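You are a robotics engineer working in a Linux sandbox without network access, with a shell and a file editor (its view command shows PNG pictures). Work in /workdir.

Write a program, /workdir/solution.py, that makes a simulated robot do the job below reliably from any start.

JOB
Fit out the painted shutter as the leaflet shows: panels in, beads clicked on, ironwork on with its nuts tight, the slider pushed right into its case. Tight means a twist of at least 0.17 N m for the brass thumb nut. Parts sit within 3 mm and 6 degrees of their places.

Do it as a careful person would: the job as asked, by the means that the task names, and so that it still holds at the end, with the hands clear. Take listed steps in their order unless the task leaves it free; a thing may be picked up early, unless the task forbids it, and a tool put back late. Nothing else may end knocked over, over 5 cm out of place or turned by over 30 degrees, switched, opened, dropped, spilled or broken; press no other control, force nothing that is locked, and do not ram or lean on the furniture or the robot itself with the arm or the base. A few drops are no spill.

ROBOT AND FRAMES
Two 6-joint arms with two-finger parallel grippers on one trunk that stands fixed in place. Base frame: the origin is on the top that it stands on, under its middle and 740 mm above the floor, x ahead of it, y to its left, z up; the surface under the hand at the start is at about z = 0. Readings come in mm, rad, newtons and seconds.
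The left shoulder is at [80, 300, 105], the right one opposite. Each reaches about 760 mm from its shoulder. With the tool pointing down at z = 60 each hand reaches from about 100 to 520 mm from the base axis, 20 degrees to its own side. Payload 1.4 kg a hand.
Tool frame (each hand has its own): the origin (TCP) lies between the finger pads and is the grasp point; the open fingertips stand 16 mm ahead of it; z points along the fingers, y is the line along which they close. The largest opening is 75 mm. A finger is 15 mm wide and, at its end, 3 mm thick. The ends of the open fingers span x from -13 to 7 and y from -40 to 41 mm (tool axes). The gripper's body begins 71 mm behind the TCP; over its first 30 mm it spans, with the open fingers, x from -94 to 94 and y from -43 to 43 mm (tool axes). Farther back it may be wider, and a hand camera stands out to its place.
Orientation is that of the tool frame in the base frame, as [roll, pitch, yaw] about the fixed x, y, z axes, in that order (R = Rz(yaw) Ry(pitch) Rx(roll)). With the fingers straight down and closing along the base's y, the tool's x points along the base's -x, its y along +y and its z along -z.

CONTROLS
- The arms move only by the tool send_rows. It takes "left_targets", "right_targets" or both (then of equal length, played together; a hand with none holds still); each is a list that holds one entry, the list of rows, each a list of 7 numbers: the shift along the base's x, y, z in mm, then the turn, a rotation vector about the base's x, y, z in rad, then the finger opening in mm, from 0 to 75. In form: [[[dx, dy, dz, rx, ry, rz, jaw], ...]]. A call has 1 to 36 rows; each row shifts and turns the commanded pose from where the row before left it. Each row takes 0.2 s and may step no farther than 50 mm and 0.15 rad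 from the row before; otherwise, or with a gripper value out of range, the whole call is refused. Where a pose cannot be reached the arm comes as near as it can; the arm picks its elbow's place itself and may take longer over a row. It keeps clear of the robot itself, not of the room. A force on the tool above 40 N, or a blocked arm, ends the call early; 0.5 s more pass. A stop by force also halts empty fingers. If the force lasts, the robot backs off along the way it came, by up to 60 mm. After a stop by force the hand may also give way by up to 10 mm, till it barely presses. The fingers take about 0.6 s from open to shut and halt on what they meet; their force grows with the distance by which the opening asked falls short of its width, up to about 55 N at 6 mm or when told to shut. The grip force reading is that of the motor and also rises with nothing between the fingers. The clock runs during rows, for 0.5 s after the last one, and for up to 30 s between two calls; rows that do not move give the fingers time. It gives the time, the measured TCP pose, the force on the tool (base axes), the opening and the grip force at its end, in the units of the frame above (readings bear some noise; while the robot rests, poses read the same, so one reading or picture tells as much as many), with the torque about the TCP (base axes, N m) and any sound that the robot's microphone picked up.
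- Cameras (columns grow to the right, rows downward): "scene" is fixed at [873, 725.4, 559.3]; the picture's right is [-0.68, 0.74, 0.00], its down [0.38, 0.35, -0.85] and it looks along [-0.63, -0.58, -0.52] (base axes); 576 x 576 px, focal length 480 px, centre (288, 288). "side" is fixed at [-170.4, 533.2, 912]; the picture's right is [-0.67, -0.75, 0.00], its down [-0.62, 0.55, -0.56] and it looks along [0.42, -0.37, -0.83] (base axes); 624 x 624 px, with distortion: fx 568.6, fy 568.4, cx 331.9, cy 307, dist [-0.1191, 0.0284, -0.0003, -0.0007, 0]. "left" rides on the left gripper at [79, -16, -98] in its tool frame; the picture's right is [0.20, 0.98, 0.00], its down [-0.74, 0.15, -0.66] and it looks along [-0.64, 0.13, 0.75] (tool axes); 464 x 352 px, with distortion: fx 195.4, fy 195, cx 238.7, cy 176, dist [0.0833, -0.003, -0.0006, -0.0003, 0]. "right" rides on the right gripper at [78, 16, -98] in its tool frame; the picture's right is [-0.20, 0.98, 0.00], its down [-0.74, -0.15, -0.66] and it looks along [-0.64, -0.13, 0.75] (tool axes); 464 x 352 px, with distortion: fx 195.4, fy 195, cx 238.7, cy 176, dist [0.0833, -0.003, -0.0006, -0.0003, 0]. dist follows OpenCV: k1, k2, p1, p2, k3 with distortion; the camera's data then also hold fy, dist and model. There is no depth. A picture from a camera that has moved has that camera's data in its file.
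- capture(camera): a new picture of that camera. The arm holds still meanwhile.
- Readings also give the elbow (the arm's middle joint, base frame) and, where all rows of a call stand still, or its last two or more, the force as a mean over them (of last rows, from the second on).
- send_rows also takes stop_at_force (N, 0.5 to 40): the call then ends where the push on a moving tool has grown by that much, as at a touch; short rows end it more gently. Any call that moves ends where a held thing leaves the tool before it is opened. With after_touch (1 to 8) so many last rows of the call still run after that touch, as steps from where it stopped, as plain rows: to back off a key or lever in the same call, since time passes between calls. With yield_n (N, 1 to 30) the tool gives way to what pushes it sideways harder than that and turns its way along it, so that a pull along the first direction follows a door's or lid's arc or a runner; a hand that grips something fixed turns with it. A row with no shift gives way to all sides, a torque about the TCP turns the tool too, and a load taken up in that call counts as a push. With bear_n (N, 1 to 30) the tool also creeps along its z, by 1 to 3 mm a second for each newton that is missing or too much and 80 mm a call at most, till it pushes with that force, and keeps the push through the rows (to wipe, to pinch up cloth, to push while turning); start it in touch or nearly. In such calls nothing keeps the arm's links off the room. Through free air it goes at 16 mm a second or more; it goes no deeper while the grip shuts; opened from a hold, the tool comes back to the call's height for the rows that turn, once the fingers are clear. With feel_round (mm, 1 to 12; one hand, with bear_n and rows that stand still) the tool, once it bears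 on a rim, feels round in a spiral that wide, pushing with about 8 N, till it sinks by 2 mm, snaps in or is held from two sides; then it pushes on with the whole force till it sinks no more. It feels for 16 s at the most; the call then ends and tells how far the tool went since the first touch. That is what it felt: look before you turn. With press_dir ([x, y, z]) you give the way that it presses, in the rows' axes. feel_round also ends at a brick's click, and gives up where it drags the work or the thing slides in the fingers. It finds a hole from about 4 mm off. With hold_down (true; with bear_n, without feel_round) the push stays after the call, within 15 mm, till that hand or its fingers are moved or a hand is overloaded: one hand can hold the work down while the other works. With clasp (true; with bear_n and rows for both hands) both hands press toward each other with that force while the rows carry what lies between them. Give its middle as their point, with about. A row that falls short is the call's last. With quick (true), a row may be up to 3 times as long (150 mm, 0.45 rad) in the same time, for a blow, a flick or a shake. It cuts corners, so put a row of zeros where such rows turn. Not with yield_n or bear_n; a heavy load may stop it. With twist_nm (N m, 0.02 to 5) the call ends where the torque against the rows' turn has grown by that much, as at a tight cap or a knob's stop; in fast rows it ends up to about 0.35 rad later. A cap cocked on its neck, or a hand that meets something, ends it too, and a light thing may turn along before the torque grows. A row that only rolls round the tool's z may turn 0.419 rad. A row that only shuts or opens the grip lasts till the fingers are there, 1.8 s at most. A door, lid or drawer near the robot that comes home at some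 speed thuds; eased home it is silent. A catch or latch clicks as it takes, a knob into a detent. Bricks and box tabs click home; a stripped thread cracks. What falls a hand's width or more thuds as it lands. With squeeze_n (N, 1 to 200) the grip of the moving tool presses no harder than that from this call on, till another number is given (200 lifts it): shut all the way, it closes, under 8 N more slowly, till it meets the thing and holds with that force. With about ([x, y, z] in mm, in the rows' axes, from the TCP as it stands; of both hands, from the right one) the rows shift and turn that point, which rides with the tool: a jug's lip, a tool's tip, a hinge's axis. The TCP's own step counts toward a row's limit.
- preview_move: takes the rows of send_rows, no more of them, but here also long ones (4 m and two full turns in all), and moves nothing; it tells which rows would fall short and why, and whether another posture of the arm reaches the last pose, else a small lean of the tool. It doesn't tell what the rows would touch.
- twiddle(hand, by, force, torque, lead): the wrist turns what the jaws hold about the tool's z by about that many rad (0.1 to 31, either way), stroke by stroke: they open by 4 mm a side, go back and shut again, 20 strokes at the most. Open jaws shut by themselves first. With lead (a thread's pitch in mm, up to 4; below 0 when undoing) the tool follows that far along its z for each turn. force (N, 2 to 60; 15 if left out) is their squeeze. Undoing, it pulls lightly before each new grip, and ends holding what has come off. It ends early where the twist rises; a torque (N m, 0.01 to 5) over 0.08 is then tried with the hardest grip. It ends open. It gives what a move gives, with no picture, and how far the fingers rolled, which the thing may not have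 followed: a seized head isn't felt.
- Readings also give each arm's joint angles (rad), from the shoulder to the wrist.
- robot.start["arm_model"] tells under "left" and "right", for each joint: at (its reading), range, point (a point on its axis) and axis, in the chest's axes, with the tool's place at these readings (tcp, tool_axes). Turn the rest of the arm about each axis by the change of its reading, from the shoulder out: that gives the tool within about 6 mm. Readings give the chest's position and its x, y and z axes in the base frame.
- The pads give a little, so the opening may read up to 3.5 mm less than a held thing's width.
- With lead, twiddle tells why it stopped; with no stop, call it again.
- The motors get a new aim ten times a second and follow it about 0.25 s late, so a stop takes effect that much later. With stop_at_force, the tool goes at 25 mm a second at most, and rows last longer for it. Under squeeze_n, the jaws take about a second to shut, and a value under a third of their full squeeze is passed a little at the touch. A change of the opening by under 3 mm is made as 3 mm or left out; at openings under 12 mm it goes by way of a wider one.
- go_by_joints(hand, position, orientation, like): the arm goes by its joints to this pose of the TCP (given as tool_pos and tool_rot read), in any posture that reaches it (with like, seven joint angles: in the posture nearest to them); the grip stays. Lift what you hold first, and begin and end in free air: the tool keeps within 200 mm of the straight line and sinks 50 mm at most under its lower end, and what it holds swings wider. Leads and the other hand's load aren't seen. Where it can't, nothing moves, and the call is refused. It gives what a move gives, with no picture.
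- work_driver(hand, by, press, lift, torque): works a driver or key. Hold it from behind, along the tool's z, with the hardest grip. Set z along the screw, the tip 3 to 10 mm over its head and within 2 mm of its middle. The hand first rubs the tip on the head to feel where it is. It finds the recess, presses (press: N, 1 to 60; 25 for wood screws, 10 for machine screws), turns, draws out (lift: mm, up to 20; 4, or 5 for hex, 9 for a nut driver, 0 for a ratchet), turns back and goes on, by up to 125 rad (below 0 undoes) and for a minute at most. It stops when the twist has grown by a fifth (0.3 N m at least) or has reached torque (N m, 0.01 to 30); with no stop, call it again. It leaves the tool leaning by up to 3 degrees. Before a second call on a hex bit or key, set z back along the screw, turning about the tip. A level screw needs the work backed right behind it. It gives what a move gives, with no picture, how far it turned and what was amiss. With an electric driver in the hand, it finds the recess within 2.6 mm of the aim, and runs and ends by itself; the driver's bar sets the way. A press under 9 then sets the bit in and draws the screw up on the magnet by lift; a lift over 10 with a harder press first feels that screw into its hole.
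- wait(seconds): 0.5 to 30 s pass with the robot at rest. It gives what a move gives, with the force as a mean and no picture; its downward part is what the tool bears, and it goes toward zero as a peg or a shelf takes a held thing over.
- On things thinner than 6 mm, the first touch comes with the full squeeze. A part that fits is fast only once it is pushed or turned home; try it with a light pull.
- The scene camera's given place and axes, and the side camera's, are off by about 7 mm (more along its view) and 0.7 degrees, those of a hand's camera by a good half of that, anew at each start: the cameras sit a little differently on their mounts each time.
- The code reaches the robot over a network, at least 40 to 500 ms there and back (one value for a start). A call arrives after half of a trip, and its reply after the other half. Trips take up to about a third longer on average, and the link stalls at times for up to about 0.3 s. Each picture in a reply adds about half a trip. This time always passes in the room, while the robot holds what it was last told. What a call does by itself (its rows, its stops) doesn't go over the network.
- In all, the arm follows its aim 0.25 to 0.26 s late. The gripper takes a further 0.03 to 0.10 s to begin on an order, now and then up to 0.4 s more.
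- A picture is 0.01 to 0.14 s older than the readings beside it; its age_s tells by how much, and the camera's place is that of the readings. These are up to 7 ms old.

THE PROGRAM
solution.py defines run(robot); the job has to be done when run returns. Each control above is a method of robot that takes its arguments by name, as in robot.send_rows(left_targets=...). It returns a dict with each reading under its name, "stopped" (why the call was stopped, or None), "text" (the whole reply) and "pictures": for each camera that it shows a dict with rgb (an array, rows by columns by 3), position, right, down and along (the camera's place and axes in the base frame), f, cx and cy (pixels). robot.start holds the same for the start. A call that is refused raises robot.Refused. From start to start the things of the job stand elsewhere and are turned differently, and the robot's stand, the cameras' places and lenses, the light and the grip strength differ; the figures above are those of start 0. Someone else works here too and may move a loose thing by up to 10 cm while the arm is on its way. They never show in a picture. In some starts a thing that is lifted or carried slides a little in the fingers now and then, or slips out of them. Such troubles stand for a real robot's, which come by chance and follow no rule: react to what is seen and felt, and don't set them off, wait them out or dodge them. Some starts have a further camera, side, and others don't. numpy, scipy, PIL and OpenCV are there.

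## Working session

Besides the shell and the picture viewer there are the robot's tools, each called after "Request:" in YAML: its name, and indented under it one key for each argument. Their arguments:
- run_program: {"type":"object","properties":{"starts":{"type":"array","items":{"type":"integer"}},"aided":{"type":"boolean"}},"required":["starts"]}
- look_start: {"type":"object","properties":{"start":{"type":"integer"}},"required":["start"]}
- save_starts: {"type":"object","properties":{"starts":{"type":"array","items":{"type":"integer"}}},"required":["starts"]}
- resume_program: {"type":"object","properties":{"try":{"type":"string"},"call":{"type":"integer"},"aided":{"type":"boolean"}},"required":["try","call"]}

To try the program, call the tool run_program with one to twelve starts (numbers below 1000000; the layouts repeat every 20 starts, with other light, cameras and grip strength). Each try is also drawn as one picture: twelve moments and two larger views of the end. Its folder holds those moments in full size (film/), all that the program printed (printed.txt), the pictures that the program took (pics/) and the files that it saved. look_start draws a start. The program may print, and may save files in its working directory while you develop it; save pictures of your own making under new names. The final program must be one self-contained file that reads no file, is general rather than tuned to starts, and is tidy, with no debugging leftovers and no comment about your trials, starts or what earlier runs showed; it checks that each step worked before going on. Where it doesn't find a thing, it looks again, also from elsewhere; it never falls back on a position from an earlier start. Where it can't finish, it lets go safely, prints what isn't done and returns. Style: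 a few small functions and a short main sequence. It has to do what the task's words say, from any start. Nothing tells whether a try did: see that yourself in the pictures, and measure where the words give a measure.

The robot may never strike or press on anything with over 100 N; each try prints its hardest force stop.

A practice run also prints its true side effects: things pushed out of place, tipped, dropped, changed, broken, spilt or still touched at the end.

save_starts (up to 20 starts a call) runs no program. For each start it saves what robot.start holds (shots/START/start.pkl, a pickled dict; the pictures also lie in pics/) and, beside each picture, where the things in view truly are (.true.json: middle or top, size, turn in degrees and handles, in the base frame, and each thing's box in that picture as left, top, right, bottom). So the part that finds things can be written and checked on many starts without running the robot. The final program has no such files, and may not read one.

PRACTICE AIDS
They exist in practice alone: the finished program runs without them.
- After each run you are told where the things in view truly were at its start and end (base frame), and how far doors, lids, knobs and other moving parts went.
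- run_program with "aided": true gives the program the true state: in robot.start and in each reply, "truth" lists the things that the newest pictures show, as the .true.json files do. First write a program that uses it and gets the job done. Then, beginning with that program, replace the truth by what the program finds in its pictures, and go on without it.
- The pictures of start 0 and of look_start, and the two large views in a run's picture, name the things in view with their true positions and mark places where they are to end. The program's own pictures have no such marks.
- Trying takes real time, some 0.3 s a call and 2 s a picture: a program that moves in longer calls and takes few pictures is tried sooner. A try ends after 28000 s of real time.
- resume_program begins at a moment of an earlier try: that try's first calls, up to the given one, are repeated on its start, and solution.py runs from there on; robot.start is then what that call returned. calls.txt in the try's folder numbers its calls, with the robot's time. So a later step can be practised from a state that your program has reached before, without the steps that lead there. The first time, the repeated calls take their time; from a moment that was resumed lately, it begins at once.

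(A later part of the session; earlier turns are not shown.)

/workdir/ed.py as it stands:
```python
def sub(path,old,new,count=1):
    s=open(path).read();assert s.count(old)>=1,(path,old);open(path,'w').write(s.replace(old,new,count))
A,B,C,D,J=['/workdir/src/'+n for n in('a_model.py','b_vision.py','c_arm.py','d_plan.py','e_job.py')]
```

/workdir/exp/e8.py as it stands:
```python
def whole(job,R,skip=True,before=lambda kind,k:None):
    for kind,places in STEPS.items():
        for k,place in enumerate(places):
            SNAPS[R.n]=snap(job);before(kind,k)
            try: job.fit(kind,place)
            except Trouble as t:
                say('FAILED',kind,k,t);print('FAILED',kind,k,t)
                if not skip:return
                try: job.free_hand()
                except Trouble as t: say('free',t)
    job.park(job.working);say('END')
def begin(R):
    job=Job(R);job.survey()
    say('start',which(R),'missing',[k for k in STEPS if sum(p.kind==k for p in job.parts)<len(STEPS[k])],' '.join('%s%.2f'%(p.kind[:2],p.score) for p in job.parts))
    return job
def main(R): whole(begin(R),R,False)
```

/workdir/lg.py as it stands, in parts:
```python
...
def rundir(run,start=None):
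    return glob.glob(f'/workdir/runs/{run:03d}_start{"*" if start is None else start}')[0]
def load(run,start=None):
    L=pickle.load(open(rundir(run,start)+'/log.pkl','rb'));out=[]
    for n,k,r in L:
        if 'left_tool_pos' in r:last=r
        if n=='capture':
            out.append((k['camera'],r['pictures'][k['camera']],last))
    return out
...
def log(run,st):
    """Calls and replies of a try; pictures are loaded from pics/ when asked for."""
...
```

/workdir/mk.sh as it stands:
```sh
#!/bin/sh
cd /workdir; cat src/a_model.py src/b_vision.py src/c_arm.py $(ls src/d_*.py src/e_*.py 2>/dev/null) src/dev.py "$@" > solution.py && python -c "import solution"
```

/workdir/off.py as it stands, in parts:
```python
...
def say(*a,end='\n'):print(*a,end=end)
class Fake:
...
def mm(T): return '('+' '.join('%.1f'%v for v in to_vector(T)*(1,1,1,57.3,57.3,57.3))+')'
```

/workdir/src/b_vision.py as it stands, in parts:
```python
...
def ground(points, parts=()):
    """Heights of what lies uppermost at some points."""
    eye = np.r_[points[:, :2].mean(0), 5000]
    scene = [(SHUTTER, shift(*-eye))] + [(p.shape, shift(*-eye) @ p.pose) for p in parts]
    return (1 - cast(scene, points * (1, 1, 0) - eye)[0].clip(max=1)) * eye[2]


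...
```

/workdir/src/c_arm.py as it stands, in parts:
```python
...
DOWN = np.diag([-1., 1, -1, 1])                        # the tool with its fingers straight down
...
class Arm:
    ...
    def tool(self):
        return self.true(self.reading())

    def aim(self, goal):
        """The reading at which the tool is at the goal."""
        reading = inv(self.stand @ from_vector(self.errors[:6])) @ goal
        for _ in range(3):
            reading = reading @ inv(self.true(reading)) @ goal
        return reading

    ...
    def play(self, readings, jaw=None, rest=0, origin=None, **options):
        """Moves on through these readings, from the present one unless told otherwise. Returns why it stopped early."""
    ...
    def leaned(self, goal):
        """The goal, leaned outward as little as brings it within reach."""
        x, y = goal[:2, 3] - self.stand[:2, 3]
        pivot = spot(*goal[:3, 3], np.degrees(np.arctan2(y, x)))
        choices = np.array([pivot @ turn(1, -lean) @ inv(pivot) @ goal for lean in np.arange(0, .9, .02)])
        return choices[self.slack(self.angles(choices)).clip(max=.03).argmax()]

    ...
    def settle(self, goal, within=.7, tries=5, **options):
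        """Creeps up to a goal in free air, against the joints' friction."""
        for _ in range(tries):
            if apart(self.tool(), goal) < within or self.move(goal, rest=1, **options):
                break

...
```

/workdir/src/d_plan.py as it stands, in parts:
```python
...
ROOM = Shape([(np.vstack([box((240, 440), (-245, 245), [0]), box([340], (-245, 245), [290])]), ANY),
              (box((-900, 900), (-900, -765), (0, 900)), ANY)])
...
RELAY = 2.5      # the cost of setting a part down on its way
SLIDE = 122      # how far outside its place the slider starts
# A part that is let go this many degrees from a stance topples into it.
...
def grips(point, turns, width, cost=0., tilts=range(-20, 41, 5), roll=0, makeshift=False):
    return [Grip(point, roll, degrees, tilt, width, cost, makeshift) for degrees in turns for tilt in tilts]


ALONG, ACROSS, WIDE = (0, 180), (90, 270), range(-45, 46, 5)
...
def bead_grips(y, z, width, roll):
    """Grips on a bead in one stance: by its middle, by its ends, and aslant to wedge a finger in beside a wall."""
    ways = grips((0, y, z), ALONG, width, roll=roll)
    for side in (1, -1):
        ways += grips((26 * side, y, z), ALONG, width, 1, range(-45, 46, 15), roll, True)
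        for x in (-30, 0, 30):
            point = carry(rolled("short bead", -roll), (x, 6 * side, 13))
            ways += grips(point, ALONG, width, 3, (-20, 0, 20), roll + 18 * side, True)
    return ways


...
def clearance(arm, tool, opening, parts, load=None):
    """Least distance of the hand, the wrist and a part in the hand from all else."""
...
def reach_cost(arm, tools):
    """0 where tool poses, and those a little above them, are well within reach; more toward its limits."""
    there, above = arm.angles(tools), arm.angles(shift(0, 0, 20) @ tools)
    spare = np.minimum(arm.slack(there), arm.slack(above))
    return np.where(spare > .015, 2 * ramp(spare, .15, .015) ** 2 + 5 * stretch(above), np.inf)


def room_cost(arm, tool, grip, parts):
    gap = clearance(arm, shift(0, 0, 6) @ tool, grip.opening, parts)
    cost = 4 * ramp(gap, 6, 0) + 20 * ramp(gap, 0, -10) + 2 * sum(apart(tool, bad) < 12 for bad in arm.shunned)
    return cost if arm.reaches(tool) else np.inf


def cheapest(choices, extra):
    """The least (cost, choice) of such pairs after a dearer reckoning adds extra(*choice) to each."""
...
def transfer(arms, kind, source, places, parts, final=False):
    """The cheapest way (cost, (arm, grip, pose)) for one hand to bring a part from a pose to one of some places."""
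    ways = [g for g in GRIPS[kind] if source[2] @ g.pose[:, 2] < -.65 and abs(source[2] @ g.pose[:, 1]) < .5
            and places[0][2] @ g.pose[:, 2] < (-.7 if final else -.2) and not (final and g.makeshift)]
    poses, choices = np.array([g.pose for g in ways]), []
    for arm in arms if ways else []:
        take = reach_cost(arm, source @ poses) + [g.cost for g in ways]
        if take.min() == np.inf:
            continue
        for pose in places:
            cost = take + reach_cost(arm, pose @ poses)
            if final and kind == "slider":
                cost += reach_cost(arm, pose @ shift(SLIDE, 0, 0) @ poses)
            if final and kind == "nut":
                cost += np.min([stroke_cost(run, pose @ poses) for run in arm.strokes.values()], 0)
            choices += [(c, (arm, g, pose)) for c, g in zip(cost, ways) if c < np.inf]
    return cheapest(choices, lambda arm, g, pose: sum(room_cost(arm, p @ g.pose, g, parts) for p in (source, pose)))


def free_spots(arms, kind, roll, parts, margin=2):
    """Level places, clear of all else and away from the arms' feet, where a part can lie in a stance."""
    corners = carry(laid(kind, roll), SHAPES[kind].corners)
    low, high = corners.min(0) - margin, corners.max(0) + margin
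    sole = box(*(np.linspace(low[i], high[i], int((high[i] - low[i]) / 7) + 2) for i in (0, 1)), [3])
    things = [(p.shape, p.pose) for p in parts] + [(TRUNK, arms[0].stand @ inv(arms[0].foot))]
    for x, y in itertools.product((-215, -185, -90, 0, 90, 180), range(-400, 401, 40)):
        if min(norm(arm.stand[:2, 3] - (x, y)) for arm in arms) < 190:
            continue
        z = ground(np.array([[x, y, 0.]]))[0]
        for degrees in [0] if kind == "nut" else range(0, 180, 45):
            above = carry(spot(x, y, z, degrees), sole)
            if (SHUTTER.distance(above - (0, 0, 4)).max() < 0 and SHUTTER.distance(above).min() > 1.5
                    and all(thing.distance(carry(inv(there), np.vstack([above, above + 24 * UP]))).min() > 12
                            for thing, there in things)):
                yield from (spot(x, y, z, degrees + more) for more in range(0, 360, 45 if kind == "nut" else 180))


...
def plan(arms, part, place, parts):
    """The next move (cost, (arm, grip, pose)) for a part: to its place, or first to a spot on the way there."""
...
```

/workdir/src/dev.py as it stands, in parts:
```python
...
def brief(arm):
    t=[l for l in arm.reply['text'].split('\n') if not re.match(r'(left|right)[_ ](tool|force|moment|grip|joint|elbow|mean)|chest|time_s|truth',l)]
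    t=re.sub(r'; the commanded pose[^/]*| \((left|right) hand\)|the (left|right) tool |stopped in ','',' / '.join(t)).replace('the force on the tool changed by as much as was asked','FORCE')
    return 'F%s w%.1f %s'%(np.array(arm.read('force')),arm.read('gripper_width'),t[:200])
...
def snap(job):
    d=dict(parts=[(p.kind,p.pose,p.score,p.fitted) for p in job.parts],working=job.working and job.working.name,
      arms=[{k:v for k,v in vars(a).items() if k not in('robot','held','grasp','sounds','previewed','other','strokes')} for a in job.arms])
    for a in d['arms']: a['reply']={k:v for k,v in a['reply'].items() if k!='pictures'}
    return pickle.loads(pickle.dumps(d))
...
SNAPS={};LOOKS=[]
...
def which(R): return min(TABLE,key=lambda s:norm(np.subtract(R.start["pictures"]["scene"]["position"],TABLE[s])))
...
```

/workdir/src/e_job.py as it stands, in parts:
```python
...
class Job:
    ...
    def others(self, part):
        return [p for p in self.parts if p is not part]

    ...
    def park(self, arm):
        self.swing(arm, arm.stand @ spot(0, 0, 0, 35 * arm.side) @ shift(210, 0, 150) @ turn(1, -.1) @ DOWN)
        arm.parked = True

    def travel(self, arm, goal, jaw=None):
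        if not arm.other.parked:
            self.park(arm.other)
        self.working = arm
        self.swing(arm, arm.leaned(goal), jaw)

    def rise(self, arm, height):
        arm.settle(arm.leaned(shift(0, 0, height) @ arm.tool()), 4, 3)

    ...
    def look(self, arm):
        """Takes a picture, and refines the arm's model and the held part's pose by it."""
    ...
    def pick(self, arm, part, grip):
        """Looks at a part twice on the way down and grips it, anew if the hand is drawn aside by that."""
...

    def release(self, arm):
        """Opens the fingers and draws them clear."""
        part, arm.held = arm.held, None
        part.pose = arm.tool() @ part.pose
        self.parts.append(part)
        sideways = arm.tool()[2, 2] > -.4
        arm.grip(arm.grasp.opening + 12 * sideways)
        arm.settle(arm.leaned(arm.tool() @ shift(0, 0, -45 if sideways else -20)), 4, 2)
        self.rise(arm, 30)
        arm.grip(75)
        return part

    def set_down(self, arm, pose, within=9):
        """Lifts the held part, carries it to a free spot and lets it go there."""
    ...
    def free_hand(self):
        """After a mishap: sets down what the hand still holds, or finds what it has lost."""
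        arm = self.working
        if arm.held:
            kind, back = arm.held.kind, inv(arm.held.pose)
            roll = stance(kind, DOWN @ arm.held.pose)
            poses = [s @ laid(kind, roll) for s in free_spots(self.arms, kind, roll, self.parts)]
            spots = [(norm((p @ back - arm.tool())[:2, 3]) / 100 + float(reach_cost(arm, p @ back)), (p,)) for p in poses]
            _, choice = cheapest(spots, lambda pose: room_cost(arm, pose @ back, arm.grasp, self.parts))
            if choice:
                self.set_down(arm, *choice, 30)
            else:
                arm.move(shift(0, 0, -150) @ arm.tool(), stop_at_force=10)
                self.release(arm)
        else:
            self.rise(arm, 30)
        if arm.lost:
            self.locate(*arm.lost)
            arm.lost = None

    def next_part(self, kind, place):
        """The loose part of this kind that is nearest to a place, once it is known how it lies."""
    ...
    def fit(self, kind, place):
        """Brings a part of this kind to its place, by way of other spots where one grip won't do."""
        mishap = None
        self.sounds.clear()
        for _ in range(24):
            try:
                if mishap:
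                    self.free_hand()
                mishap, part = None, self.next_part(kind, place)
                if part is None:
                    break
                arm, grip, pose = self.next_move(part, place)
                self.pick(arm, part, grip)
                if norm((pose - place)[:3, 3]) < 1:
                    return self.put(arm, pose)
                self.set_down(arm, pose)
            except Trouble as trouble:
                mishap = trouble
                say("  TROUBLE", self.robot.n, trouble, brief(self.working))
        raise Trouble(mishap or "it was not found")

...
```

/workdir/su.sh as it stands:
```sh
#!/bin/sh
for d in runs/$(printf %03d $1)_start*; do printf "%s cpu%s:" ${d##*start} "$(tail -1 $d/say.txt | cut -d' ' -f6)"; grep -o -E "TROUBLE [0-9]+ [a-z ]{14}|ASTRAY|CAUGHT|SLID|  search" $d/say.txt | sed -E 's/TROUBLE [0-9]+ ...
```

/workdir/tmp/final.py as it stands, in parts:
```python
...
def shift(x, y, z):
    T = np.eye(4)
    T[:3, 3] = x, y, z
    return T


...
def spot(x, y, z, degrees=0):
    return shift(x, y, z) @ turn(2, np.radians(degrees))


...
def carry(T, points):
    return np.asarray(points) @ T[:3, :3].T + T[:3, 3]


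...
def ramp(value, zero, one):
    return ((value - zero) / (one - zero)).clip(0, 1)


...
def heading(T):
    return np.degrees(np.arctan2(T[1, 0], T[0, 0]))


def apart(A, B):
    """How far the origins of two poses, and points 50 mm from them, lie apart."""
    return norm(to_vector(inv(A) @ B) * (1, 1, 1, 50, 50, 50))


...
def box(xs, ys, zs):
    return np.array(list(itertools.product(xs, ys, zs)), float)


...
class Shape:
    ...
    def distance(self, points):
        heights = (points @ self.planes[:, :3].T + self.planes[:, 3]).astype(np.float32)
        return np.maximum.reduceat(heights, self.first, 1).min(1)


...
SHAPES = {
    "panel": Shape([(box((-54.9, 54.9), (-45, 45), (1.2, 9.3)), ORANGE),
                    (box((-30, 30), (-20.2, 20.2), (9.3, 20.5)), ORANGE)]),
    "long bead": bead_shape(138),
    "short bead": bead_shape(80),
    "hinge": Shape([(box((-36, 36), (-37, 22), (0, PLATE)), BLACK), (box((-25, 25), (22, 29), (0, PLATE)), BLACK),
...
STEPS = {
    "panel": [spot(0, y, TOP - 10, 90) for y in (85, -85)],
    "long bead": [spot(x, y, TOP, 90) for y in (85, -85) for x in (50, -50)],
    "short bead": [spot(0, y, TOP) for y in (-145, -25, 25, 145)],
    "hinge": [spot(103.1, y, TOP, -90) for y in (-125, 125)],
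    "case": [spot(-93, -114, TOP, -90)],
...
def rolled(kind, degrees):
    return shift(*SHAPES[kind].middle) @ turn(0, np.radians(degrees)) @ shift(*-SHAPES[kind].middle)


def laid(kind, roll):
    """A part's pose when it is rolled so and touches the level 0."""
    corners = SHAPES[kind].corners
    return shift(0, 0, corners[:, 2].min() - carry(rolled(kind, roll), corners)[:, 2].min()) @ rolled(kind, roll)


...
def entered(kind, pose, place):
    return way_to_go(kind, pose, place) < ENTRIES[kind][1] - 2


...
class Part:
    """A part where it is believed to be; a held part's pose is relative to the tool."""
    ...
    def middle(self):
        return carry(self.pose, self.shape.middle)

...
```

```bash
cd /workdir && cp -r src tmp/src_run16 && python - <<'E'
from ed import *
sub(D,'''    """Grips on a bead in one stance: by its middle, by its ends, and aslant to wedge a finger in beside a wall."""
    ways = grips((0, y, z), ALONG, width, roll=roll)
    for side in (1, -1):
        ways += grips((26 * side, y, z), ALONG, width, 1, range(-45, 46, 15), roll, True)
        for x in (-30, 0, 30):
            point = carry(rolled("short bead", -roll), (x, 6 * side, 13))
            ways += grips(point, ALONG, width, 3, (-20, 0, 20), roll + 18 * side, True)
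    return ways
''','''    """Grips on a bead in one stance: by its middle and near its ends."""
    ways = grips((0, y, z), ALONG, width, roll=roll)
    for x in (26, -26):
        ways += grips((x, y, z), ALONG, width, 1, range(-45, 46, 15), roll, True)
    return ways
''')
sub(D,'''def room_cost(arm, tool, grip, parts):
    gap = clearance(arm, shift(0, 0, 6) @ tool, grip.opening, parts)''','''def room_cost(arm, tool, opening, parts):
    gap = clearance(arm, shift(0, 0, 6) @ tool, opening, parts)''')
sub(D,'sum(room_cost(arm, p @ g.pose, g, parts) for p in (source, pose)))','sum(room_cost(arm, p @ g.pose, g.opening, parts) for p in (source, pose)))')
sub(J,'room_cost(arm, pose @ back, arm.grasp, self.parts))','room_cost(arm, pose @ back, arm.grasp.opening, self.parts))')
sub(D,'''def free_spots(''','''def shove(arms, bead, parts):
    """The cheapest way (cost, (arm, tool poses)) for shut fingers to push a bead by its end, aslant and off a wall."""
    floor, choices = carry(bead.pose, bead.shape.corners)[:, 2].min(), []
    for arm, end, side, degrees in itertools.product(arms, (0, 180), (1, -1), range(90, 271, 45)):
        rear = spot(*bead.middle()[:2], floor + 19, heading(bead.pose) + end) @ shift(-bead.shape.radius, 0, 0)
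        tools = np.array([arm.leaned(rear @ spot(x, side * y, 0, degrees) @ DOWN) for x, y in ((-14, 2), (-2, 2), (50, 30))])
        ahead = carry(rear, box(2 * bead.shape.radius + np.arange(5, 55, 5), [0], [0]))
        blocked = np.cumsum(abs(ground(ahead, parts) - floor) > 3) > 0
        choices.append((reach_cost(arm, tools).max() + 2 * blocked.mean(), (arm, tools)))
    return cheapest(choices, lambda arm, tools: sum(room_cost(arm, tool, 0, parts) for tool in tools[::2]))


def free_spots(''')
sub(J,'''    def release(self, arm):''','''    def dislodge(self, bead, cramp):
        """Shoves a bead off what it lies against, if that is easier than a grip so cramped. Tells whether it did."""
        cost, way = shove(self.arms, bead, self.others(bead))
        say("  shove?", self.robot.n, "%.1f %.1f" % (cost, cramp))
        if cost + CRAMPED >= cramp:
            return False
        arm, tools = way
        self.travel(arm, shift(0, 0, 45) @ tools[0], 75)
        self.look(arm)
        arm.grip(0)
        arm.shunned.append(tools[0])
        bead.sure = False
        arm.settle(shift(0, 0, 16) @ tools[0], 1.2, 3, stop_at_force=15)
        arm.settle(tools[0], 1.2, 3, stop_at_force=15)
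        say("  SHOVE", self.robot.n, arm.name, mm(tools[0]), mm(inv(tools[0]) @ arm.tool()), brief(arm))
        if apart(arm.tool(), tools[0]) < 6:
            arm.play([arm.aim(tool) for tool in tools[1:]], stop_at_force=10)
        say("  shoved", self.robot.n, mm(inv(tools[-1]) @ arm.tool()), brief(arm))
        self.rise(arm, 40)
        arm.grip(75)
        return True

    def release(self, arm):''')
sub(J,'''                self.pick(arm, part, grip)
                if norm''','''                cramp = room_cost(arm, part.pose @ grip.pose, grip.opening, self.others(part))
                if "bead" in kind and cramp > CRAMPED and not entered(kind, part.pose, place) and self.dislodge(part, cramp):
                    continue
                self.pick(arm, part, grip)
                if norm''')
sub(D,'''SLIDE = 122 ''','''CRAMPED = 4      # the cost of a grip where the hand grazes something
SLIDE = 122 ''')
sub(D,'cost = 4 * ramp(gap, 6, 0)','cost = CRAMPED * ramp(gap, 6, 0)')
E
cat > exp/e13.py <<'E'
def wall_spots(kind):
    h=SHAPES[kind].radius
    for deg,d,ts in ((0,200,(20,-10,38,-36) if h<50 else (0,12)),(180,200,(-18,5,40) if h<50 else (-10,)),(90,125,(0,60,-70,30,-30)),(-90,125,(0,70,-60,30,-30))):
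        yield deg,[spot(0,0,9,deg)@shift(t,d,0) for t in ts]
def wall_test(job,R,cases):
    done={'short bead':0,'long bead':0}
    for kind,deg,roll,skip in cases:
        try:
            walls=dict(wall_spots(kind))[deg];walls=walls[skip%len(walls):]+walls[:skip%len(walls)];move=None
            for W in walls:
                part=job.next_part(kind,W);others=job.others(part);off=20 if deg==90 else 30
                pts=carry(W,box(np.linspace(-SHAPES[kind].radius,SHAPES[kind].radius,15),(9,20,30,40),(3,12)))
                if min(p.shape.distance(carry(inv(p.pose),pts)).min() for p in others)<8: continue
                cost,move=transfer(job.arms,kind,part.pose,[W@spot(0,off,0,a)@laid(kind,roll*.7) for a in (0,180)],others)
                if cost<12: break
                move=None
            if not move: say('NO ROOM',kind,deg);continue
            arm,grip,pose=move;say('=====',kind,'to wall',deg,roll,'%.1f'%cost,mm(pose));job.pick(arm,part,grip);job.set_down(arm,pose)
            push=min((arm.leaned(W@spot(0,off+26,19,a)@DOWN) for a in (0,90,180)),key=lambda T:float(reach_cost(arm,T))+5*(1+T[2,2])+room_cost(arm,T,0,others))
            job.travel(arm,shift(0,0,45)@push,0);job.look(arm);arm.settle(push);arm.move(shift(*-(off+18)*W[:3,1])@push,stop_at_force=8);arm.move(push);job.rise(arm,40)
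            part.pose=W@spot(0,10,0);part.sure=False;SNAPS[R.n]=snap(job)
            job.fit(kind,STEPS[kind][done[kind]]);done[kind]+=1
        except (Trouble,TypeError) as t:say('FAILED',t);job.free_hand()
S,L='short bead','long bead'
CASES=[[(S,0,0,0),(S,180,90,0),(L,90,0,0),(L,-90,0,0)],
       [(S,180,0,2),(S,90,0,1),(L,-90,90,1),(L,0,0,1)],
       [(S,0,-90,2),(S,-90,0,0),(S,90,90,2),(L,180,0,0)],
       [(L,90,90,1),(S,0,0,3),(S,180,0,1),(S,-90,-90,2)]]
def main(R):
    job=begin(R);wall_test(job,R,CASES[which(R)%4]);job.park(job.working)
E
./mk.sh exp/e8.py exp/e13.py; cat > t54.py <<'E'
from off import *
d=pickle.load(open('runs/016_start75/snaps.pkl','rb'));print(sorted(d))
L=pickle.load(open(lg.rundir(16,75)+'/log.pkl','rb'));R=Fake(L[0][2]);job=Job(R);d=d[max(d)]
for k,pose,sc,f in d['parts']:
    p=Part(k,pose,sc);p.fitted=f;p.sure=True;job.parts.append(p)
for a,v in zip(job.arms,d['arms']): vars(a).update(v);a.parked=False
for kind,deg,dist,t in (('short bead',0,200,-18),('short bead',180,200,38),('short bead',90,125,0),('short bead',-90,125,0),('long bead',0,200,12),('long bead',90,125,60),('long bead',-90,125,-60)):
  for gap,roll in ((0,0),(0,90),(6,0),(11,0)):
    b=Part(kind,spot(0,0,9,deg)@shift(t,dist+gap+(6.5 if roll else 9),0)@laid(kind,roll));t0=time.time()
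    c,m=plan(job.arms,b,STEPS[kind][3],job.parts+[b])
    cr=m and room_cost(m[0],b.pose@m[1].pose,m[1].opening,job.parts);t1=time.time()
    s,w=shove(job.arms,b,job.parts)
    print(kind,deg,gap,roll,'plan %.1f cramp %s shove %.1f'%(c,cr and round(float(cr),1),s),w and (w[0].name,w[1][0][:3,3],w[1][2][:3,3],'%.0f'%heading(w[1][0]),'%.0f'%np.degrees(np.arccos(-w[1][0][2,2]))),'%.1f %.1f s'%(t1-t0,time.time()-t1))
E
timeout 560 python t54.py 2>&1 | sed 's/array//g' | cut -c1-170
```

```text
[30, 58, 88, 121, 157, 191, 222, 253, 283]
Traceback (most recent call last):
  File "/workdir/t54.py", line 3, in <module>
    L=pickle.load(open(lg.rundir(16,75)+'/log.pkl','rb'));R=Fake(L[0][2]);job=Job(R);d=d[max(d)]
                  ~~~~^^^^^^^^^^^^^^^^^^^^^^^^^^^^^^^^^^
FileNotFoundError: [Errno 2] No such file or directory: '/workdir/runs/016_start75/log.pkl'
```

```bash
cd /workdir && ls runs/016_start75; cat lg.py | head -20; sed -i "s#L=pickle.load(open(lg.rundir(16,75)+'/log.pkl','rb'));R=Fake(L\[0\]\[2\])#R=Fake(pickle.load(open('shots/15/start.pkl','rb')))#" t54.py; timeout 560 python t54.py 2>&1 | sed 's/array//g' | cut -c1-170
```

```text
calls.txt
film
film.png
log.stream
looks.pkl
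pics
printed.txt
say.txt
snaps.pkl
solution.py
import pickle,cv2,numpy as np,glob
def rundir(run,start=None):
    return glob.glob(f'/workdir/runs/{run:03d}_start{"*" if start is None else start}')[0]
def load(run,start=None):
    L=pickle.load(open(rundir(run,start)+'/log.pkl','rb'));out=[]
    for n,k,r in L:
        if 'left_tool_pos' in r:last=r
        if n=='capture':
            out.append((k['camera'],r['pictures'][k['camera']],last))
    return out
def sheet(ims,path,cols=4,s=1,labels=None,flip=True):
    t=[]
    for i,im in enumerate(ims):
        im=np.ascontiguousarray(im[::-1,::-1,::-1] if flip else im[:,:,::-1])
        if s!=1: im=cv2.resize(im,None,fx=s,fy=s,interpolation=cv2.INTER_CUBIC if s>1 else cv2.INTER_AREA)
        cv2.putText(im,str(labels[i] if labels else i),(5,22),0,.7,(0,255,255),2);t.append(im)
    while len(t)%cols:t.append(t[0]*0)
    cv2.imwrite(path,np.vstack([np.hstack(t[k:k+cols]) for k in range(0,len(t),cols)]))
def crops(items,path,cols=3,size=(640,480),gam=.65):
    t=[]
[30, 58, 88, 121, 157, 191, 222, 253, 283]
short bead 0 0 0 plan 14.4 cramp 14.4 shove 0.0 ('left', ([-74.6, 211. ,  28.6]), ([-10.6, 239. ,  28.6]), '-90', '0') 3.0 0.1 s
short bead 0 0 90 plan 13.1 cramp 9.9 shove 1.7 ('left', ([-74.6, 208.5,  28.6]), ([-10.6, 236.5,  28.6]), '-90', '0') 5.0 0.1 s
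short bead 0 6 0 plan 10.0 cramp 10.0 shove 0.0 ('left', ([-74.6, 217. ,  28.6]), ([-10.6, 245. ,  28.6]), '-90', '0') 2.7 0.1 s
short bead 0 11 0 plan 6.0 cramp 6.0 shove 0.0 ('left', ([-74.6, 222. ,  28.6]), ([-10.6, 250. ,  28.6]), '-90', '0') 3.0 0.1 s
short bead 180 0 0 plan 10.7 cramp 9.4 shove 2.3 ('left', ([ -94.6, -211. ,   28.6]), ([ -30.6, -239. ,   28.6]), '-0', '0') 5.9 0.2 s
short bead 180 0 90 plan 13.5 cramp 9.9 shove 2.4 ('left', ([ -94.6, -208.5,   28.6]), ([ -30.6, -236.5,   28.6]), '-0', '0') 10.4 0.2 s
short bead 180 6 0 plan 10.0 cramp 10.0 shove 0.0 ('right', ([  18.6, -217. ,   28.6]), ([ -45.4, -245. ,   28.6]), '135', '0') 6.0 0.2 s
short bead 180 11 0 plan 4.9 cramp 4.4 shove 0.0 ('right', ([  18.6, -222. ,   28.6]), ([ -45.4, -250. ,   28.6]), '135', '0') 5.8 0.2 s
short bead 90 0 0 plan 14.4 cramp 14.4 shove 0.0 ('left', ([-136. ,   56.6,   28.6]), ([-164. ,   -7.4,   28.6]), '-0', '0') 4.3 0.2 s
short bead 90 0 90 plan 13.5 cramp 9.9 shove 1.8 ('left', ([-133.5,   56.6,   28.6]), ([-161.5,   -7.4,   28.6]), '-0', '0') 7.0 0.1 s
short bead 90 6 0 plan 10.0 cramp 10.0 shove 0.0 ('left', ([-142. ,  -56.6,   28.6]), ([-170. ,    7.4,   28.6]), '90', '0') 3.8 0.1 s
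short bead 90 11 0 plan 6.0 cramp 6.0 shove 0.0 ('left', ([-147. ,  -56.6,   28.6]), ([-175. ,    7.4,   28.6]), '90', '0') 4.0 0.1 s
short bead -90 0 0 plan 14.4 cramp 14.4 shove 0.7 ('left', ([136. , -56.6,  28.6]), ([164. ,   7.4,  28.6]), '90', '0') 4.6 0.1 s
short bead -90 0 90 plan 13.3 cramp 9.9 shove 2.3 ('left', ([133.5, -56.6,  28.6]), ([161.5,   7.4,  28.6]), '90', '0') 7.9 0.2 s
short bead -90 6 0 plan 10.0 cramp 10.0 shove 0.0 ('left', ([142. , -56.6,  28.6]), ([170. ,   7.4,  28.6]), '90', '0') 4.7 0.2 s
short bead -90 11 0 plan 6.0 cramp 6.0 shove 0.2 ('left', ([147. ,  56.6,  28.6]), ([175. ,  -7.4,  28.6]), '-90', '0') 4.8 0.2 s
long bead 0 0 0 plan 14.4 cramp 14.4 shove 2.0 ('left', ([-72.4, 211. ,  28.6]), ([ -8.4, 239. ,  28.6]), '-90', '0') 1.5 0.2 s
long bead 0 0 90 plan 13.3 cramp 9.9 shove 3.3 ('left', ([ 96.4, 208.5,  28.6]), ([ 32.4, 236.5,  28.6]), '-90', '0') 2.8 0.1 s
long bead 0 6 0 plan 10.0 cramp 10.0 shove 0.0 ('left', ([-72.4, 217. ,  28.6]), ([ -8.4, 245. ,  28.6]), '-90', '0') 1.3 0.1 s
long bead 0 11 0 plan 6.0 cramp 6.0 shove 0.0 ('left', ([-72.4, 222. ,  28.6]), ([ -8.4, 250. ,  28.6]), '-90', '0') 1.3 0.1 s
long bead 90 0 0 plan 14.4 cramp 14.4 shove 0.6 ('left', ([-136. ,  -24.4,   28.6]), ([-164. ,   39.6,   28.6]), '-0', '0') 2.1 0.1 s
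long bead 90 0 90 plan 13.5 cramp 9.9 shove 2.3 ('left', ([-133.5,  -24.4,   28.6]), ([-161.5,   39.6,   28.6]), '-0', '0') 3.9 0.1 s
long bead 90 6 0 plan 10.0 cramp 10.0 shove 0.0 ('left', ([-142. ,  -24.4,   28.6]), ([-170. ,   39.6,   28.6]), '-0', '0') 2.0 0.1 s
long bead 90 11 0 plan 6.0 cramp 6.0 shove 0.0 ('left', ([-147. ,  -24.4,   28.6]), ([-175. ,   39.6,   28.6]), '-0', '0') 2.1 0.1 s
long bead -90 0 0 plan 14.4 cramp 14.4 shove 0.7 ('left', ([136. , 144.4,  28.6]), ([164. ,  80.4,  28.6]), '-90', '0') 2.3 0.1 s
long bead -90 0 90 plan 13.5 cramp 9.9 shove 2.3 ('left', ([133.5, 144.4,  28.6]), ([161.5,  80.4,  28.6]), '-90', '0') 4.3 0.1 s
long bead -90 6 0 plan 10.0 cramp 10.0 shove 0.0 ('left', ([142. , -24.4,  28.6]), ([170. ,  39.6,  28.6]), '90', '0') 2.2 0.1 s
long bead -90 11 0 plan 6.0 cramp 6.0 shove 0.8 ('left', ([147. , -24.4,  28.6]), ([175. ,  39.6,  28.6]), '90', '0') 2.2 0.1 s
```

Request:
run_program:
  starts: [4,9,14,3,0,15]
  aided: true

```text
start 4: the program ran to its end; ended at 1222 s after 861 calls; force stops 0; side effects: none; picture: runs/017_start4/film.png
truly, at the start (base frame, mm): orange shutter panel middle [232.0, 390.0, 20.0], turned 81.0 degrees; orange shutter panel middle [361.0, 347.0, 20.0], turned -90.0 degrees; black shutter hinge middle [482.0, 360.0, 17.0], turned -90.0 degrees; black shutter hinge middle [482.0, 252.0, 17.0], turned -90.0 degrees; black bow handle middle [512.0, 70.0, 31.0], turned -90.0 degrees; black tower bolt case middle [512.0, -139.0, 18.0], turned -90.0 degrees; tower bolt slider middle [512.0, -352.0, 26.0], turned -90.0 degrees; long teal bead strip middle [302.0, -340.0, 16.0], turned -90.0 degrees; long teal bead strip middle [350.0, -340.0, 16.0], turned -90.0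 degrees; long teal bead strip middle [398.0, -340.0, 16.0], turned -90.0 degrees; long teal bead strip middle [446.0, -340.0, 16.0], turned -90.0 degrees; short teal bead strip middle [239.0, 255.0, 16.0], turned -90.0 degrees; short teal bead strip middle [239.0, 208.0, 16.0], turned -90.0 degrees; short teal bead strip middle [361.0, 255.0, 16.0], turned -90.0 degrees; short teal bead strip middle [361.0, 208.0, 16.0], turned -90.0 degrees; brass thumb nut middle [240.0, -398.0, 19.0], turned -56.0 degrees
truly, at the end (base frame, mm): orange shutter panel middle [232.0, 390.0, 20.0], turned 82.0 degrees; orange shutter panel middle [361.0, 347.0, 20.0], turned -90.0 degrees; black shutter hinge middle [482.0, 360.0, 17.0], turned -90.0 degrees; black shutter hinge middle [482.0, 252.0, 17.0], turned -90.0 degrees; black bow handle middle [512.0, 70.0, 31.0], turned -90.0 degrees; black tower bolt case middle [512.0, -139.0, 18.0], turned -90.0 degrees; tower bolt slider middle [512.0, -353.0, 26.0], turned -90.0 degrees; long teal bead strip middle [161.0, -134.0, 11.0], turned -95.0 degrees; long teal bead strip middle [350.0, -340.0, 16.0], turned -90.0 degrees; long teal bead strip middle [398.0, -340.0, 16.0], turned -90.0 degrees; long teal bead strip middle [446.0, -340.0, 16.0], turned -90.0 degrees; short teal bead strip middle [239.0, 255.0, 16.0], turned -90.0 degrees; short teal bead strip middle [239.0, 208.0, 16.0], turned -90.0 degrees; short teal bead strip middle [361.0, 255.0, 16.0], turned -90.0 degrees; short teal bead strip middle [327.0, -180.0, 44.0], turned 91.0 degrees; brass thumb nut middle [240.0, -398.0, 19.0], turned -56.0 degrees

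start 9: the program ran to its end; ended at 1129 s after 1540 calls; force stops 4, the hardest at 52 N; side effects: none; picture: runs/017_start9/film.png
truly, at the start (base frame, mm): orange shutter panel middle [217.0, 445.0, 20.0], turned -22.0 degrees; orange shutter panel middle [361.0, 447.0, 20.0], turned -90.0 degrees; black shutter hinge middle [488.0, 503.0, 17.0], turned 69.0 degrees; black shutter hinge middle [495.0, 362.0, 17.0], turned 90.0 degrees; black bow handle middle [512.0, 170.0, 31.0], turned -90.0 degrees; black tower bolt case middle [512.0, -39.0, 18.0], turned -90.0 degrees; tower bolt slider middle [512.0, -252.0, 26.0], turned -90.0 degrees; long teal bead strip middle [302.0, -240.0, 16.0], turned -90.0 degrees; long teal bead strip middle [350.0, -240.0, 16.0], turned -90.0 degrees; long teal bead strip middle [398.0, -240.0, 16.0], turned -90.0 degrees; long teal bead strip middle [446.0, -240.0, 16.0], turned -90.0 degrees; short teal bead strip middle [239.0, 355.0, 16.0], turned -90.0 degrees; short teal bead strip middle [239.0, 308.0, 16.0], turned -90.0 degrees; short teal bead strip middle [361.0, 355.0, 16.0], turned -90.0 degrees; short teal bead strip middle [361.0, 308.0, 16.0], turned -90.0 degrees; brass thumb nut middle [210.0, -331.0, 19.0], turned 176.0 degrees
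truly, at the end (base frame, mm): orange shutter panel middle [217.0, 445.0, 20.0], turned -22.0 degrees; orange shutter panel middle [361.0, 447.0, 20.0], turned -90.0 degrees; black shutter hinge middle [488.0, 504.0, 17.0], turned 69.0 degrees; black shutter hinge middle [495.0, 362.0, 17.0], turned 90.0 degrees; black bow handle middle [512.0, 170.0, 31.0], turned -90.0 degrees; black tower bolt case middle [512.0, -39.0, 18.0], turned -90.0 degrees; tower bolt slider middle [512.0, -252.0, 26.0], turned -90.0 degrees; long teal bead strip middle [302.0, -240.0, 16.0], turned -90.0 degrees; long teal bead strip middle [350.0, -240.0, 16.0], turned -90.0 degrees; long teal bead strip middle [398.0, -240.0, 16.0], turned -90.0 degrees; long teal bead strip middle [446.0, -240.0, 16.0], turned -90.0 degrees; short teal bead strip middle [239.0, 355.0, 16.0], turned -90.0 degrees; short teal bead strip middle [191.0, 195.0, 16.0], turned 177.0 degrees; short teal bead strip middle [361.0, 355.0, 16.0], turned -90.0 degrees; short teal bead strip middle [361.0, 308.0, 16.0], turned -90.0 degrees; brass thumb nut middle [210.0, -331.0, 19.0], turned 176.0 degrees

start 14: the program ran to its end; ended at 129 s after 80 calls; force stops 0; side effects: none; picture: runs/017_start14/film.png
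truly, at the start (base frame, mm): orange shutter panel middle [239.0, 447.0, 20.0], turned -90.0 degrees; orange shutter panel middle [361.0, 447.0, 20.0], turned -90.0 degrees; black shutter hinge middle [509.0, 483.0, 17.0], turned -125.0 degrees; black shutter hinge middle [509.0, 350.0, 17.0], turned -79.0 degrees; black bow handle middle [512.0, 170.0, 31.0], turned -90.0 degrees; black tower bolt case middle [512.0, -39.0, 18.0], turned -90.0 degrees; tower bolt slider middle [512.0, -252.0, 26.0], turned -90.0 degrees; long teal bead strip middle [302.0, -240.0, 16.0], turned -90.0 degrees; long teal bead strip middle [350.0, -240.0, 16.0], turned -90.0 degrees; long teal bead strip middle [398.0, -240.0, 16.0], turned -90.0 degrees; long teal bead strip middle [446.0, -240.0, 16.0], turned -90.0 degrees; short teal bead strip middle [178.0, 214.0, 16.0], turned -177.0 degrees; short teal bead strip middle [227.0, 340.0, 16.0], turned 30.0 degrees; short teal bead strip middle [361.0, 355.0, 16.0], turned -90.0 degrees; short teal bead strip middle [363.0, 320.0, 16.0], turned -87.0 degrees; brass thumb nut middle [235.0, -299.0, 19.0], turned 133.0 degrees
truly, at the end (base frame, mm): orange shutter panel middle [239.0, 447.0, 20.0], turned -90.0 degrees; orange shutter panel middle [361.0, 447.0, 20.0], turned -90.0 degrees; black shutter hinge middle [509.0, 483.0, 17.0], turned -125.0 degrees; black shutter hinge middle [509.0, 350.0, 17.0], turned -79.0 degrees; black bow handle middle [512.0, 170.0, 31.0], turned -90.0 degrees; black tower bolt case middle [512.0, -39.0, 18.0], turned -90.0 degrees; tower bolt slider middle [512.0, -252.0, 26.0], turned -90.0 degrees; long teal bead strip middle [302.0, -240.0, 16.0], turned -90.0 degrees; long teal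 bead strip middle [350.0, -240.0, 16.0], turned -90.0 degrees; long teal bead strip middle [398.0, -240.0, 16.0], turned -90.0 degrees; long teal bead strip middle [446.0, -240.0, 16.0], turned -90.0 degrees; short teal bead strip middle [178.0, 214.0, 16.0], turned -177.0 degrees; short teal bead strip middle [227.0, 340.0, 16.0], turned 30.0 degrees; short teal bead strip middle [361.0, 355.0, 16.0], turned -90.0 degrees; short teal bead strip middle [410.0, 289.0, 16.0], turned -88.0 degrees; brass thumb nut middle [235.0, -299.0, 19.0], turned 133.0 degrees

start 3: the program ran to its end; ended at 440 s after 563 calls; force stops 0; side effects: none; picture: runs/017_start3/film.png
truly, at the start (base frame, mm): orange shutter panel middle [241.0, 449.0, 20.0], turned -7.0 degrees; orange shutter panel middle [361.0, 497.0, 20.0], turned -90.0 degrees; black shutter hinge middle [522.0, 512.0, 17.0], turned 76.0 degrees; black shutter hinge middle [482.0, 402.0, 17.0], turned -90.0 degrees; black bow handle middle [512.0, 220.0, 31.0], turned -90.0 degrees; black tower bolt case middle [506.0, -73.0, 18.0], turned -85.0 degrees; tower bolt slider middle [510.0, -262.0, 26.0], turned -87.0 degrees; long teal bead strip middle [302.0, -190.0, 16.0], turned -90.0 degrees; long teal bead strip middle [350.0, -190.0, 16.0], turned -90.0 degrees; long teal bead strip middle [398.0, -190.0, 16.0], turned -90.0 degrees; long teal bead strip middle [446.0, -190.0, 16.0], turned -90.0 degrees; short teal bead strip middle [156.0, 298.0, 12.0], turned -29.0 degrees; short teal bead strip middle [239.0, 358.0, 16.0], turned -90.0 degrees; short teal bead strip middle [437.0, 560.0, 16.0], turned 14.0 degrees; short teal bead strip middle [361.0, 358.0, 16.0],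 turned -90.0 degrees; brass thumb nut middle [219.0, -271.0, 19.0], turned -87.0 degrees
truly, at the end (base frame, mm): orange shutter panel middle [241.0, 449.0, 20.0], turned -7.0 degrees; orange shutter panel middle [361.0, 497.0, 20.0], turned -90.0 degrees; black shutter hinge middle [522.0, 512.0, 17.0], turned 76.0 degrees; black shutter hinge middle [482.0, 402.0, 17.0], turned -90.0 degrees; black bow handle middle [512.0, 220.0, 31.0], turned -90.0 degrees; black tower bolt case middle [506.0, -73.0, 18.0], turned -85.0 degrees; tower bolt slider middle [510.0, -262.0, 26.0], turned -87.0 degrees; long teal bead strip middle [203.0, -173.0, 16.0], turned -110.0 degrees; long teal bead strip middle [350.0, -190.0, 16.0], turned -90.0 degrees; long teal bead strip middle [398.0, -190.0, 16.0], turned -90.0 degrees; long teal bead strip middle [446.0, -190.0, 16.0], turned -90.0 degrees; short teal bead strip middle [156.0, 298.0, 12.0], turned -29.0 degrees; short teal bead strip middle [237.0, 360.0, 16.0], turned -86.0 degrees; short teal bead strip middle [437.0, 560.0, 16.0], turned 14.0 degrees; short teal bead strip middle [327.0, -30.0, 44.0], turned -90.0 degrees; brass thumb nut middle [219.0, -271.0, 19.0], turned -87.0 degrees

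start 0: the program ran to its end; ended at 958 s after 951 calls; force stops 1, the hardest at 46 N; side effects: none; picture: runs/017_start0/film.png
truly, at the start (base frame, mm): orange shutter panel middle [219.0, 464.0, 20.0], turned -128.0 degrees; orange shutter panel middle [364.0, 495.0, 20.0], turned 170.0 degrees; black shutter hinge middle [495.0, 479.0, 17.0], turned 46.0 degrees; black shutter hinge middle [512.0, 339.0, 17.0], turned 35.0 degrees; black bow handle middle [512.0, 170.0, 31.0], turned -90.0 degrees; black tower bolt case middle [512.0, -39.0, 18.0], turned -90.0 degrees; tower bolt slider middle [512.0, -252.0, 26.0], turned -90.0 degrees; long teal bead strip middle [302.0, -240.0, 16.0], turned -90.0 degrees; long teal bead strip middle [350.0, -240.0, 16.0], turned -90.0 degrees; long teal bead strip middle [398.0, -240.0, 16.0], turned -90.0 degrees; long teal bead strip middle [446.0, -240.0, 16.0], turned -90.0 degrees; short teal bead strip middle [206.0, 350.0, 16.0], turned -86.0 degrees; short teal bead strip middle [239.0, 308.0, 16.0], turned -90.0 degrees; short teal bead strip middle [394.0, 374.0, 16.0], turned -43.0 degrees; short teal bead strip middle [361.0, 308.0, 16.0], turned -90.0 degrees; brass thumb nut middle [215.0, -307.0, 19.0], turned 72.0 degrees
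truly, at the end (base frame, mm): orange shutter panel middle [219.0, 464.0, 20.0], turned -128.0 degrees; orange shutter panel middle [364.0, 495.0, 20.0], turned 170.0 degrees; black shutter hinge middle [495.0, 479.0, 17.0], turned 46.0 degrees; black shutter hinge middle [512.0, 339.0, 17.0], turned 35.0 degrees; black bow handle middle [512.0, 170.0, 31.0], turned -90.0 degrees; black tower bolt case middle [512.0, -39.0, 18.0], turned -90.0 degrees; tower bolt slider middle [512.0, -252.0, 26.0], turned -90.0 degrees; long teal bead strip middle [378.0, 150.0, 44.0], turned -90.0 degrees; long teal bead strip middle [350.0, -240.0, 16.0], turned -90.0 degrees; long teal bead strip middle [398.0, -240.0, 16.0], turned -90.0 degrees; long teal bead strip middle [446.0, -240.0, 16.0], turned -90.0 degrees; short teal bead strip middle [206.0, 350.0, 16.0], turned -86.0 degrees; short teal bead strip middle [328.0, -80.0, 44.0], turned 90.0 degrees; short teal bead strip middle [336.0, 376.0, 16.0], turned -41.0 degrees; short teal bead strip middle [283.0, 284.0, 16.0], turned -76.0 degrees; brass thumb nut middle [215.0, -307.0, 19.0], turned 72.0 degrees

start 15: the program ran to its end; ended at 308 s after 609 calls; force stops 0; side effects: none; picture: runs/017_start15/film.png
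truly, at the start (base frame, mm): orange shutter panel middle [176.0, 522.0, 20.0], turned 70.0 degrees; orange shutter panel middle [311.0, 497.0, 20.0], turned -90.0 degrees; black shutter hinge middle [432.0, 510.0, 17.0], turned -90.0 degrees; black shutter hinge middle [452.0, 404.0, 17.0], turned -169.0 degrees; black bow handle middle [462.0, 220.0, 31.0], turned -90.0 degrees; black tower bolt case middle [462.0, 11.0, 18.0], turned -90.0 degrees; tower bolt slider middle [462.0, -202.0, 26.0], turned -90.0 degrees; long teal bead strip middle [252.0, -190.0, 16.0], turned -90.0 degrees; long teal bead strip middle [300.0, -190.0, 16.0], turned -90.0 degrees; long teal bead strip middle [348.0, -190.0, 16.0], turned -90.0 degrees; long teal bead strip middle [396.0, -190.0, 16.0], turned -90.0 degrees; short teal bead strip middle [189.0, 405.0, 16.0], turned -90.0 degrees; short teal bead strip middle [189.0, 358.0, 16.0], turned -90.0 degrees; short teal bead strip middle [224.0, 646.0, 7.0], turned 46.0 degrees; short teal bead strip middle [311.0, 358.0, 16.0], turned -90.0 degrees; brass thumb nut middle [174.0, -252.0, 19.0], turned -166.0 degrees
truly, at the end (base frame, mm): orange shutter panel middle [176.0, 522.0, 20.0], turned 70.0 degrees; orange shutter panel middle [311.0, 497.0, 20.0], turned -90.0 degrees; black shutter hinge middle [432.0, 510.0, 17.0], turned -90.0 degrees; black shutter hinge middle [452.0, 404.0, 17.0], turned -169.0 degrees; black bow handle middle [462.0, 220.0, 31.0], turned -90.0 degrees; black tower bolt case middle [462.0, 11.0, 18.0], turned -90.0 degrees; tower bolt slider middle [462.0, -203.0, 26.0], turned -90.0 degrees; long teal bead strip middle [252.0, -190.0, 16.0], turned -90.0 degrees; long teal bead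 strip middle [300.0, -190.0, 16.0], turned -90.0 degrees; long teal bead strip middle [348.0, -190.0, 16.0], turned -90.0 degrees; long teal bead strip middle [396.0, -190.0, 16.0], turned -90.0 degrees; short teal bead strip middle [189.0, 405.0, 16.0], turned -90.0 degrees; short teal bead strip middle [189.0, 358.0, 16.0], turned -90.0 degrees; short teal bead strip middle [224.0, 646.0, 7.0], turned 46.0 degrees; short teal bead strip middle [277.0, -30.0, 44.0], turned -90.0 degrees; brass thumb nut middle [174.0, -252.0, 19.0], turned -166.0 degrees
```

```bash
cd /workdir; for s in 4 9 14 3 0 15; do echo "--- $s"; grep -E "=====|SHOVE|shoved|locate|TROUBLE|FAILED|NO ROOM|result|Error" runs/017_start$s/say.txt | sed -E 's/([0-9])\.[0-9]([ )])/\1\2/g; s/-0\b/0/g; s/  */ /g; s/(locate [0-9.]+ [0-9]+) [a-z ]+[0-9] [0-9. ]*/\1 /' | cut -c1-130 | head -14; done
```

```text
--- 4
===== short bead to wall 0 0 0 (20 230 9 0 0 0)
 locate 0.80 68 (19 209 8 0 0 0)
 SHOVE 76 left (75 211 28 127 -127 0) (0 0 0 0 0 0) F[ 0 0 1.3] w0 
 shoved 77 (-1 -1 0 0 0 0) F[ 0 0 0.1] w0 
 locate 0.84 85 (-7 212 8 0 0 4)
 SHOVE 94 left (48 219 28 7 -179 0) (0 0 0 0 0 0) F[0 0 0.3] w0 
 shoved 95 (0 0 0 0 0 0) F[ 1 0 0. ] w0 
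 locate 0.85 103 (-28 211 9 0 0 2)
 SHOVE 108 left (27 216 28 4 -180 0) (0 0 0 0 0 0) F[ 0 0 0.3] w0 
 shoved 109 (-33 -10 1 2 -7 0) F[ 9. -1 4.2] w0 
 locate 0.83 118 (-41 216 9 0 0 9)
 result 168 0.87 1.00 (0 0 0 0 0 0)
NO ROOM short bead 180
===== long bead to wall 90 0 6 (-145 0 9 0 0 90)
--- 9
NO ROOM short bead 180
===== short bead to wall 90 0 6 (-145 60 9 0 0 -90)
 locate 0.88 60 (-134 60 8 0 0 90)
 SHOVE 66 right (-136 3 28 180 0 0) (0 0 0 0 0 0) F[0 0 0.6] w0 
 shoved 67 (0 0 0 0 0 0) F[0 -2 0.2] w0 
 locate 0.87 76 (-139 98 8 0 0 82)
 SHOVE 81 left (-148 42 28 170 58 0) (0 0 0 0 0 0) F[0 0 0.5] w0 
 shoved 82 (0 1 1 0 0 0) F[0 0 0.9] w0 
 locate 0.85 90 (-137 116 8 0 0 85)
 SHOVE 99 left (-143 59 28 168 62 0) (0 0 0 0 0 0) F[0 0 1.1] w0 
 shoved 100 (0 1 1 0 0 0) F[0 0 0.9] w0 
 locate 0.84 108 (-135 129 8 0 0 88)
 SHOVE 114 left (-139 73 27 129 125 0) (0 0 0 0 0 0) F[0 0. 0. ] w0 
 shoved 115 (-51 26 1 -2 -6 0) F[0 0 0.6] w0 row 3: FORCE
--- 14
===== short bead to wall 0 -90 11 (38 223 16 -63 0 0)
FAILED it lies otherwise than it seemed
 locate 0.76 42 (83 224 9 1 0 1)
NO ROOM short bead -90
 locate 0.79 48 (-149 149 8 -1 -2 93)
NO ROOM short bead 90
NO ROOM long bead 180
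--- 3
===== long bead to wall 90 90 1 (-138 -70 16 49 -49 -80)
FAILED it lies otherwise than it seemed
===== short bead to wall 0 0 0 (20 230 9 0 0 0)
 locate 0.89 65 (20 210 8 1 0 0)
 SHOVE 73 left (76 212 28 127 -127 0) (0 0 0 0 0 0) F[-1 0 0.9] w0 
 shoved 74 (2 -4 1 0 0 0) F[ 1. 0 0.1] w0 
 locate 0.84 82 (-16 214 8 0 0 8)
 SHOVE 88 left (39 225 28 56 170 0) (0 0 0 0 0 0) F[-2 0 0.2] w0 
 shoved 89 (-1 0 0 0 0 0) F[2 0 0.2] w0 
 locate 0.85 97 (-34 212 8 0 0 4)
 SHOVE 102 left (-90 209 28 132 -122 0) (1 1 -8 0 0 0) F[-1. 0 1.3] w0 row 2: FORCE
 shoved 102 (29 65 -8 0 0 0) F[-1. 0 1.3] w0 row 2: FORCE
 locate 0.88 110 (-34 212 8 0 0 4)
 SHOVE 115 left (-91 210 28 132 -122 0) (0 2 -8 0 0 0) F[0 0. 2.5] w0 row 2: FORCE
--- 0
===== short bead to wall 0 0 0 (20 230 9 0 0 0)
 locate 0.82 64 (19 209 9 0 0 0)
 SHOVE 72 left (76 211 28 127 -127 0) (0 0 0 0 0 0) F[0 0 0.1] w0 
 shoved 73 (3 -8 -1 2 0 0) F[3 0 0.6] w0 
 locate 0.80 82 (-19 214 9 0 0 7)
 SHOVE 88 left (36 223 28 58 170 0) (0 0 0 0 0 0) F[0 0 0.1] w0 
 shoved 89 (0 0 0 0 0 0) F[ 1 0 0.1] w0 
 locate 0.82 97 (-40 211 9 0 0 4)
 SHOVE 102 left (-97 209 28 131 -122 0) (0 1 -8 0 0 0) F[0 0 3.5] w0 row 2: FORCE
 shoved 102 (28 65 -8 0 0 0) F[0 0 3.5] w0 row 2: FORCE
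 locate 0.83 110 (-40 212 8 0 0 3)
 SHOVE 116 left (-96 210 28 131 -123 0) (0 1 -8 0 0 0) F[ 0 0 0.6] w0 row 2: FORCE
 shoved 116 (28 65 -8 0 0 0) F[ 0 0 0.6] w0 row 2: FORCE
 locate 0.84 124 (-40 211 9 0 0 3)
--- 15
NO ROOM long bead 90
===== short bead to wall 0 0 0 (20 230 9 0 0 0)
 locate 0.84 62 (19 209 8 0 0 0)
 SHOVE 70 left (75 211 28 127 -127 0) (0 0 0 0 0 0) F[0 0 1.3] w0 
 shoved 71 (0 -2 1 0 0 0) F[ 1. 0. 0.3] w0 
 locate 0.88 79 (-8 212 9 1 0 4)
 SHOVE 85 left (47 219 28 7 -179 0) (0 0 0 0 0 0) F[0 0 0. ] w0 
 shoved 86 (0 0 2 0 0 0) F[ 1 0 0.3] w0 
 locate 0.83 94 (-28 211 8 0 0 3)
 SHOVE 100 left (28 216 28 130 -124 0) (0 0 0 0 0 0) F[0 0 0.6] w0 
 shoved 101 (-7 -25 0 5 -1 -2) F[6 2 1.5] w0 
 locate 0.84 112 (-36 220 8 0 0 8)
 result 155 0.91 1.00 (0 0 0 0 0 0)
NO ROOM short bead 180
```

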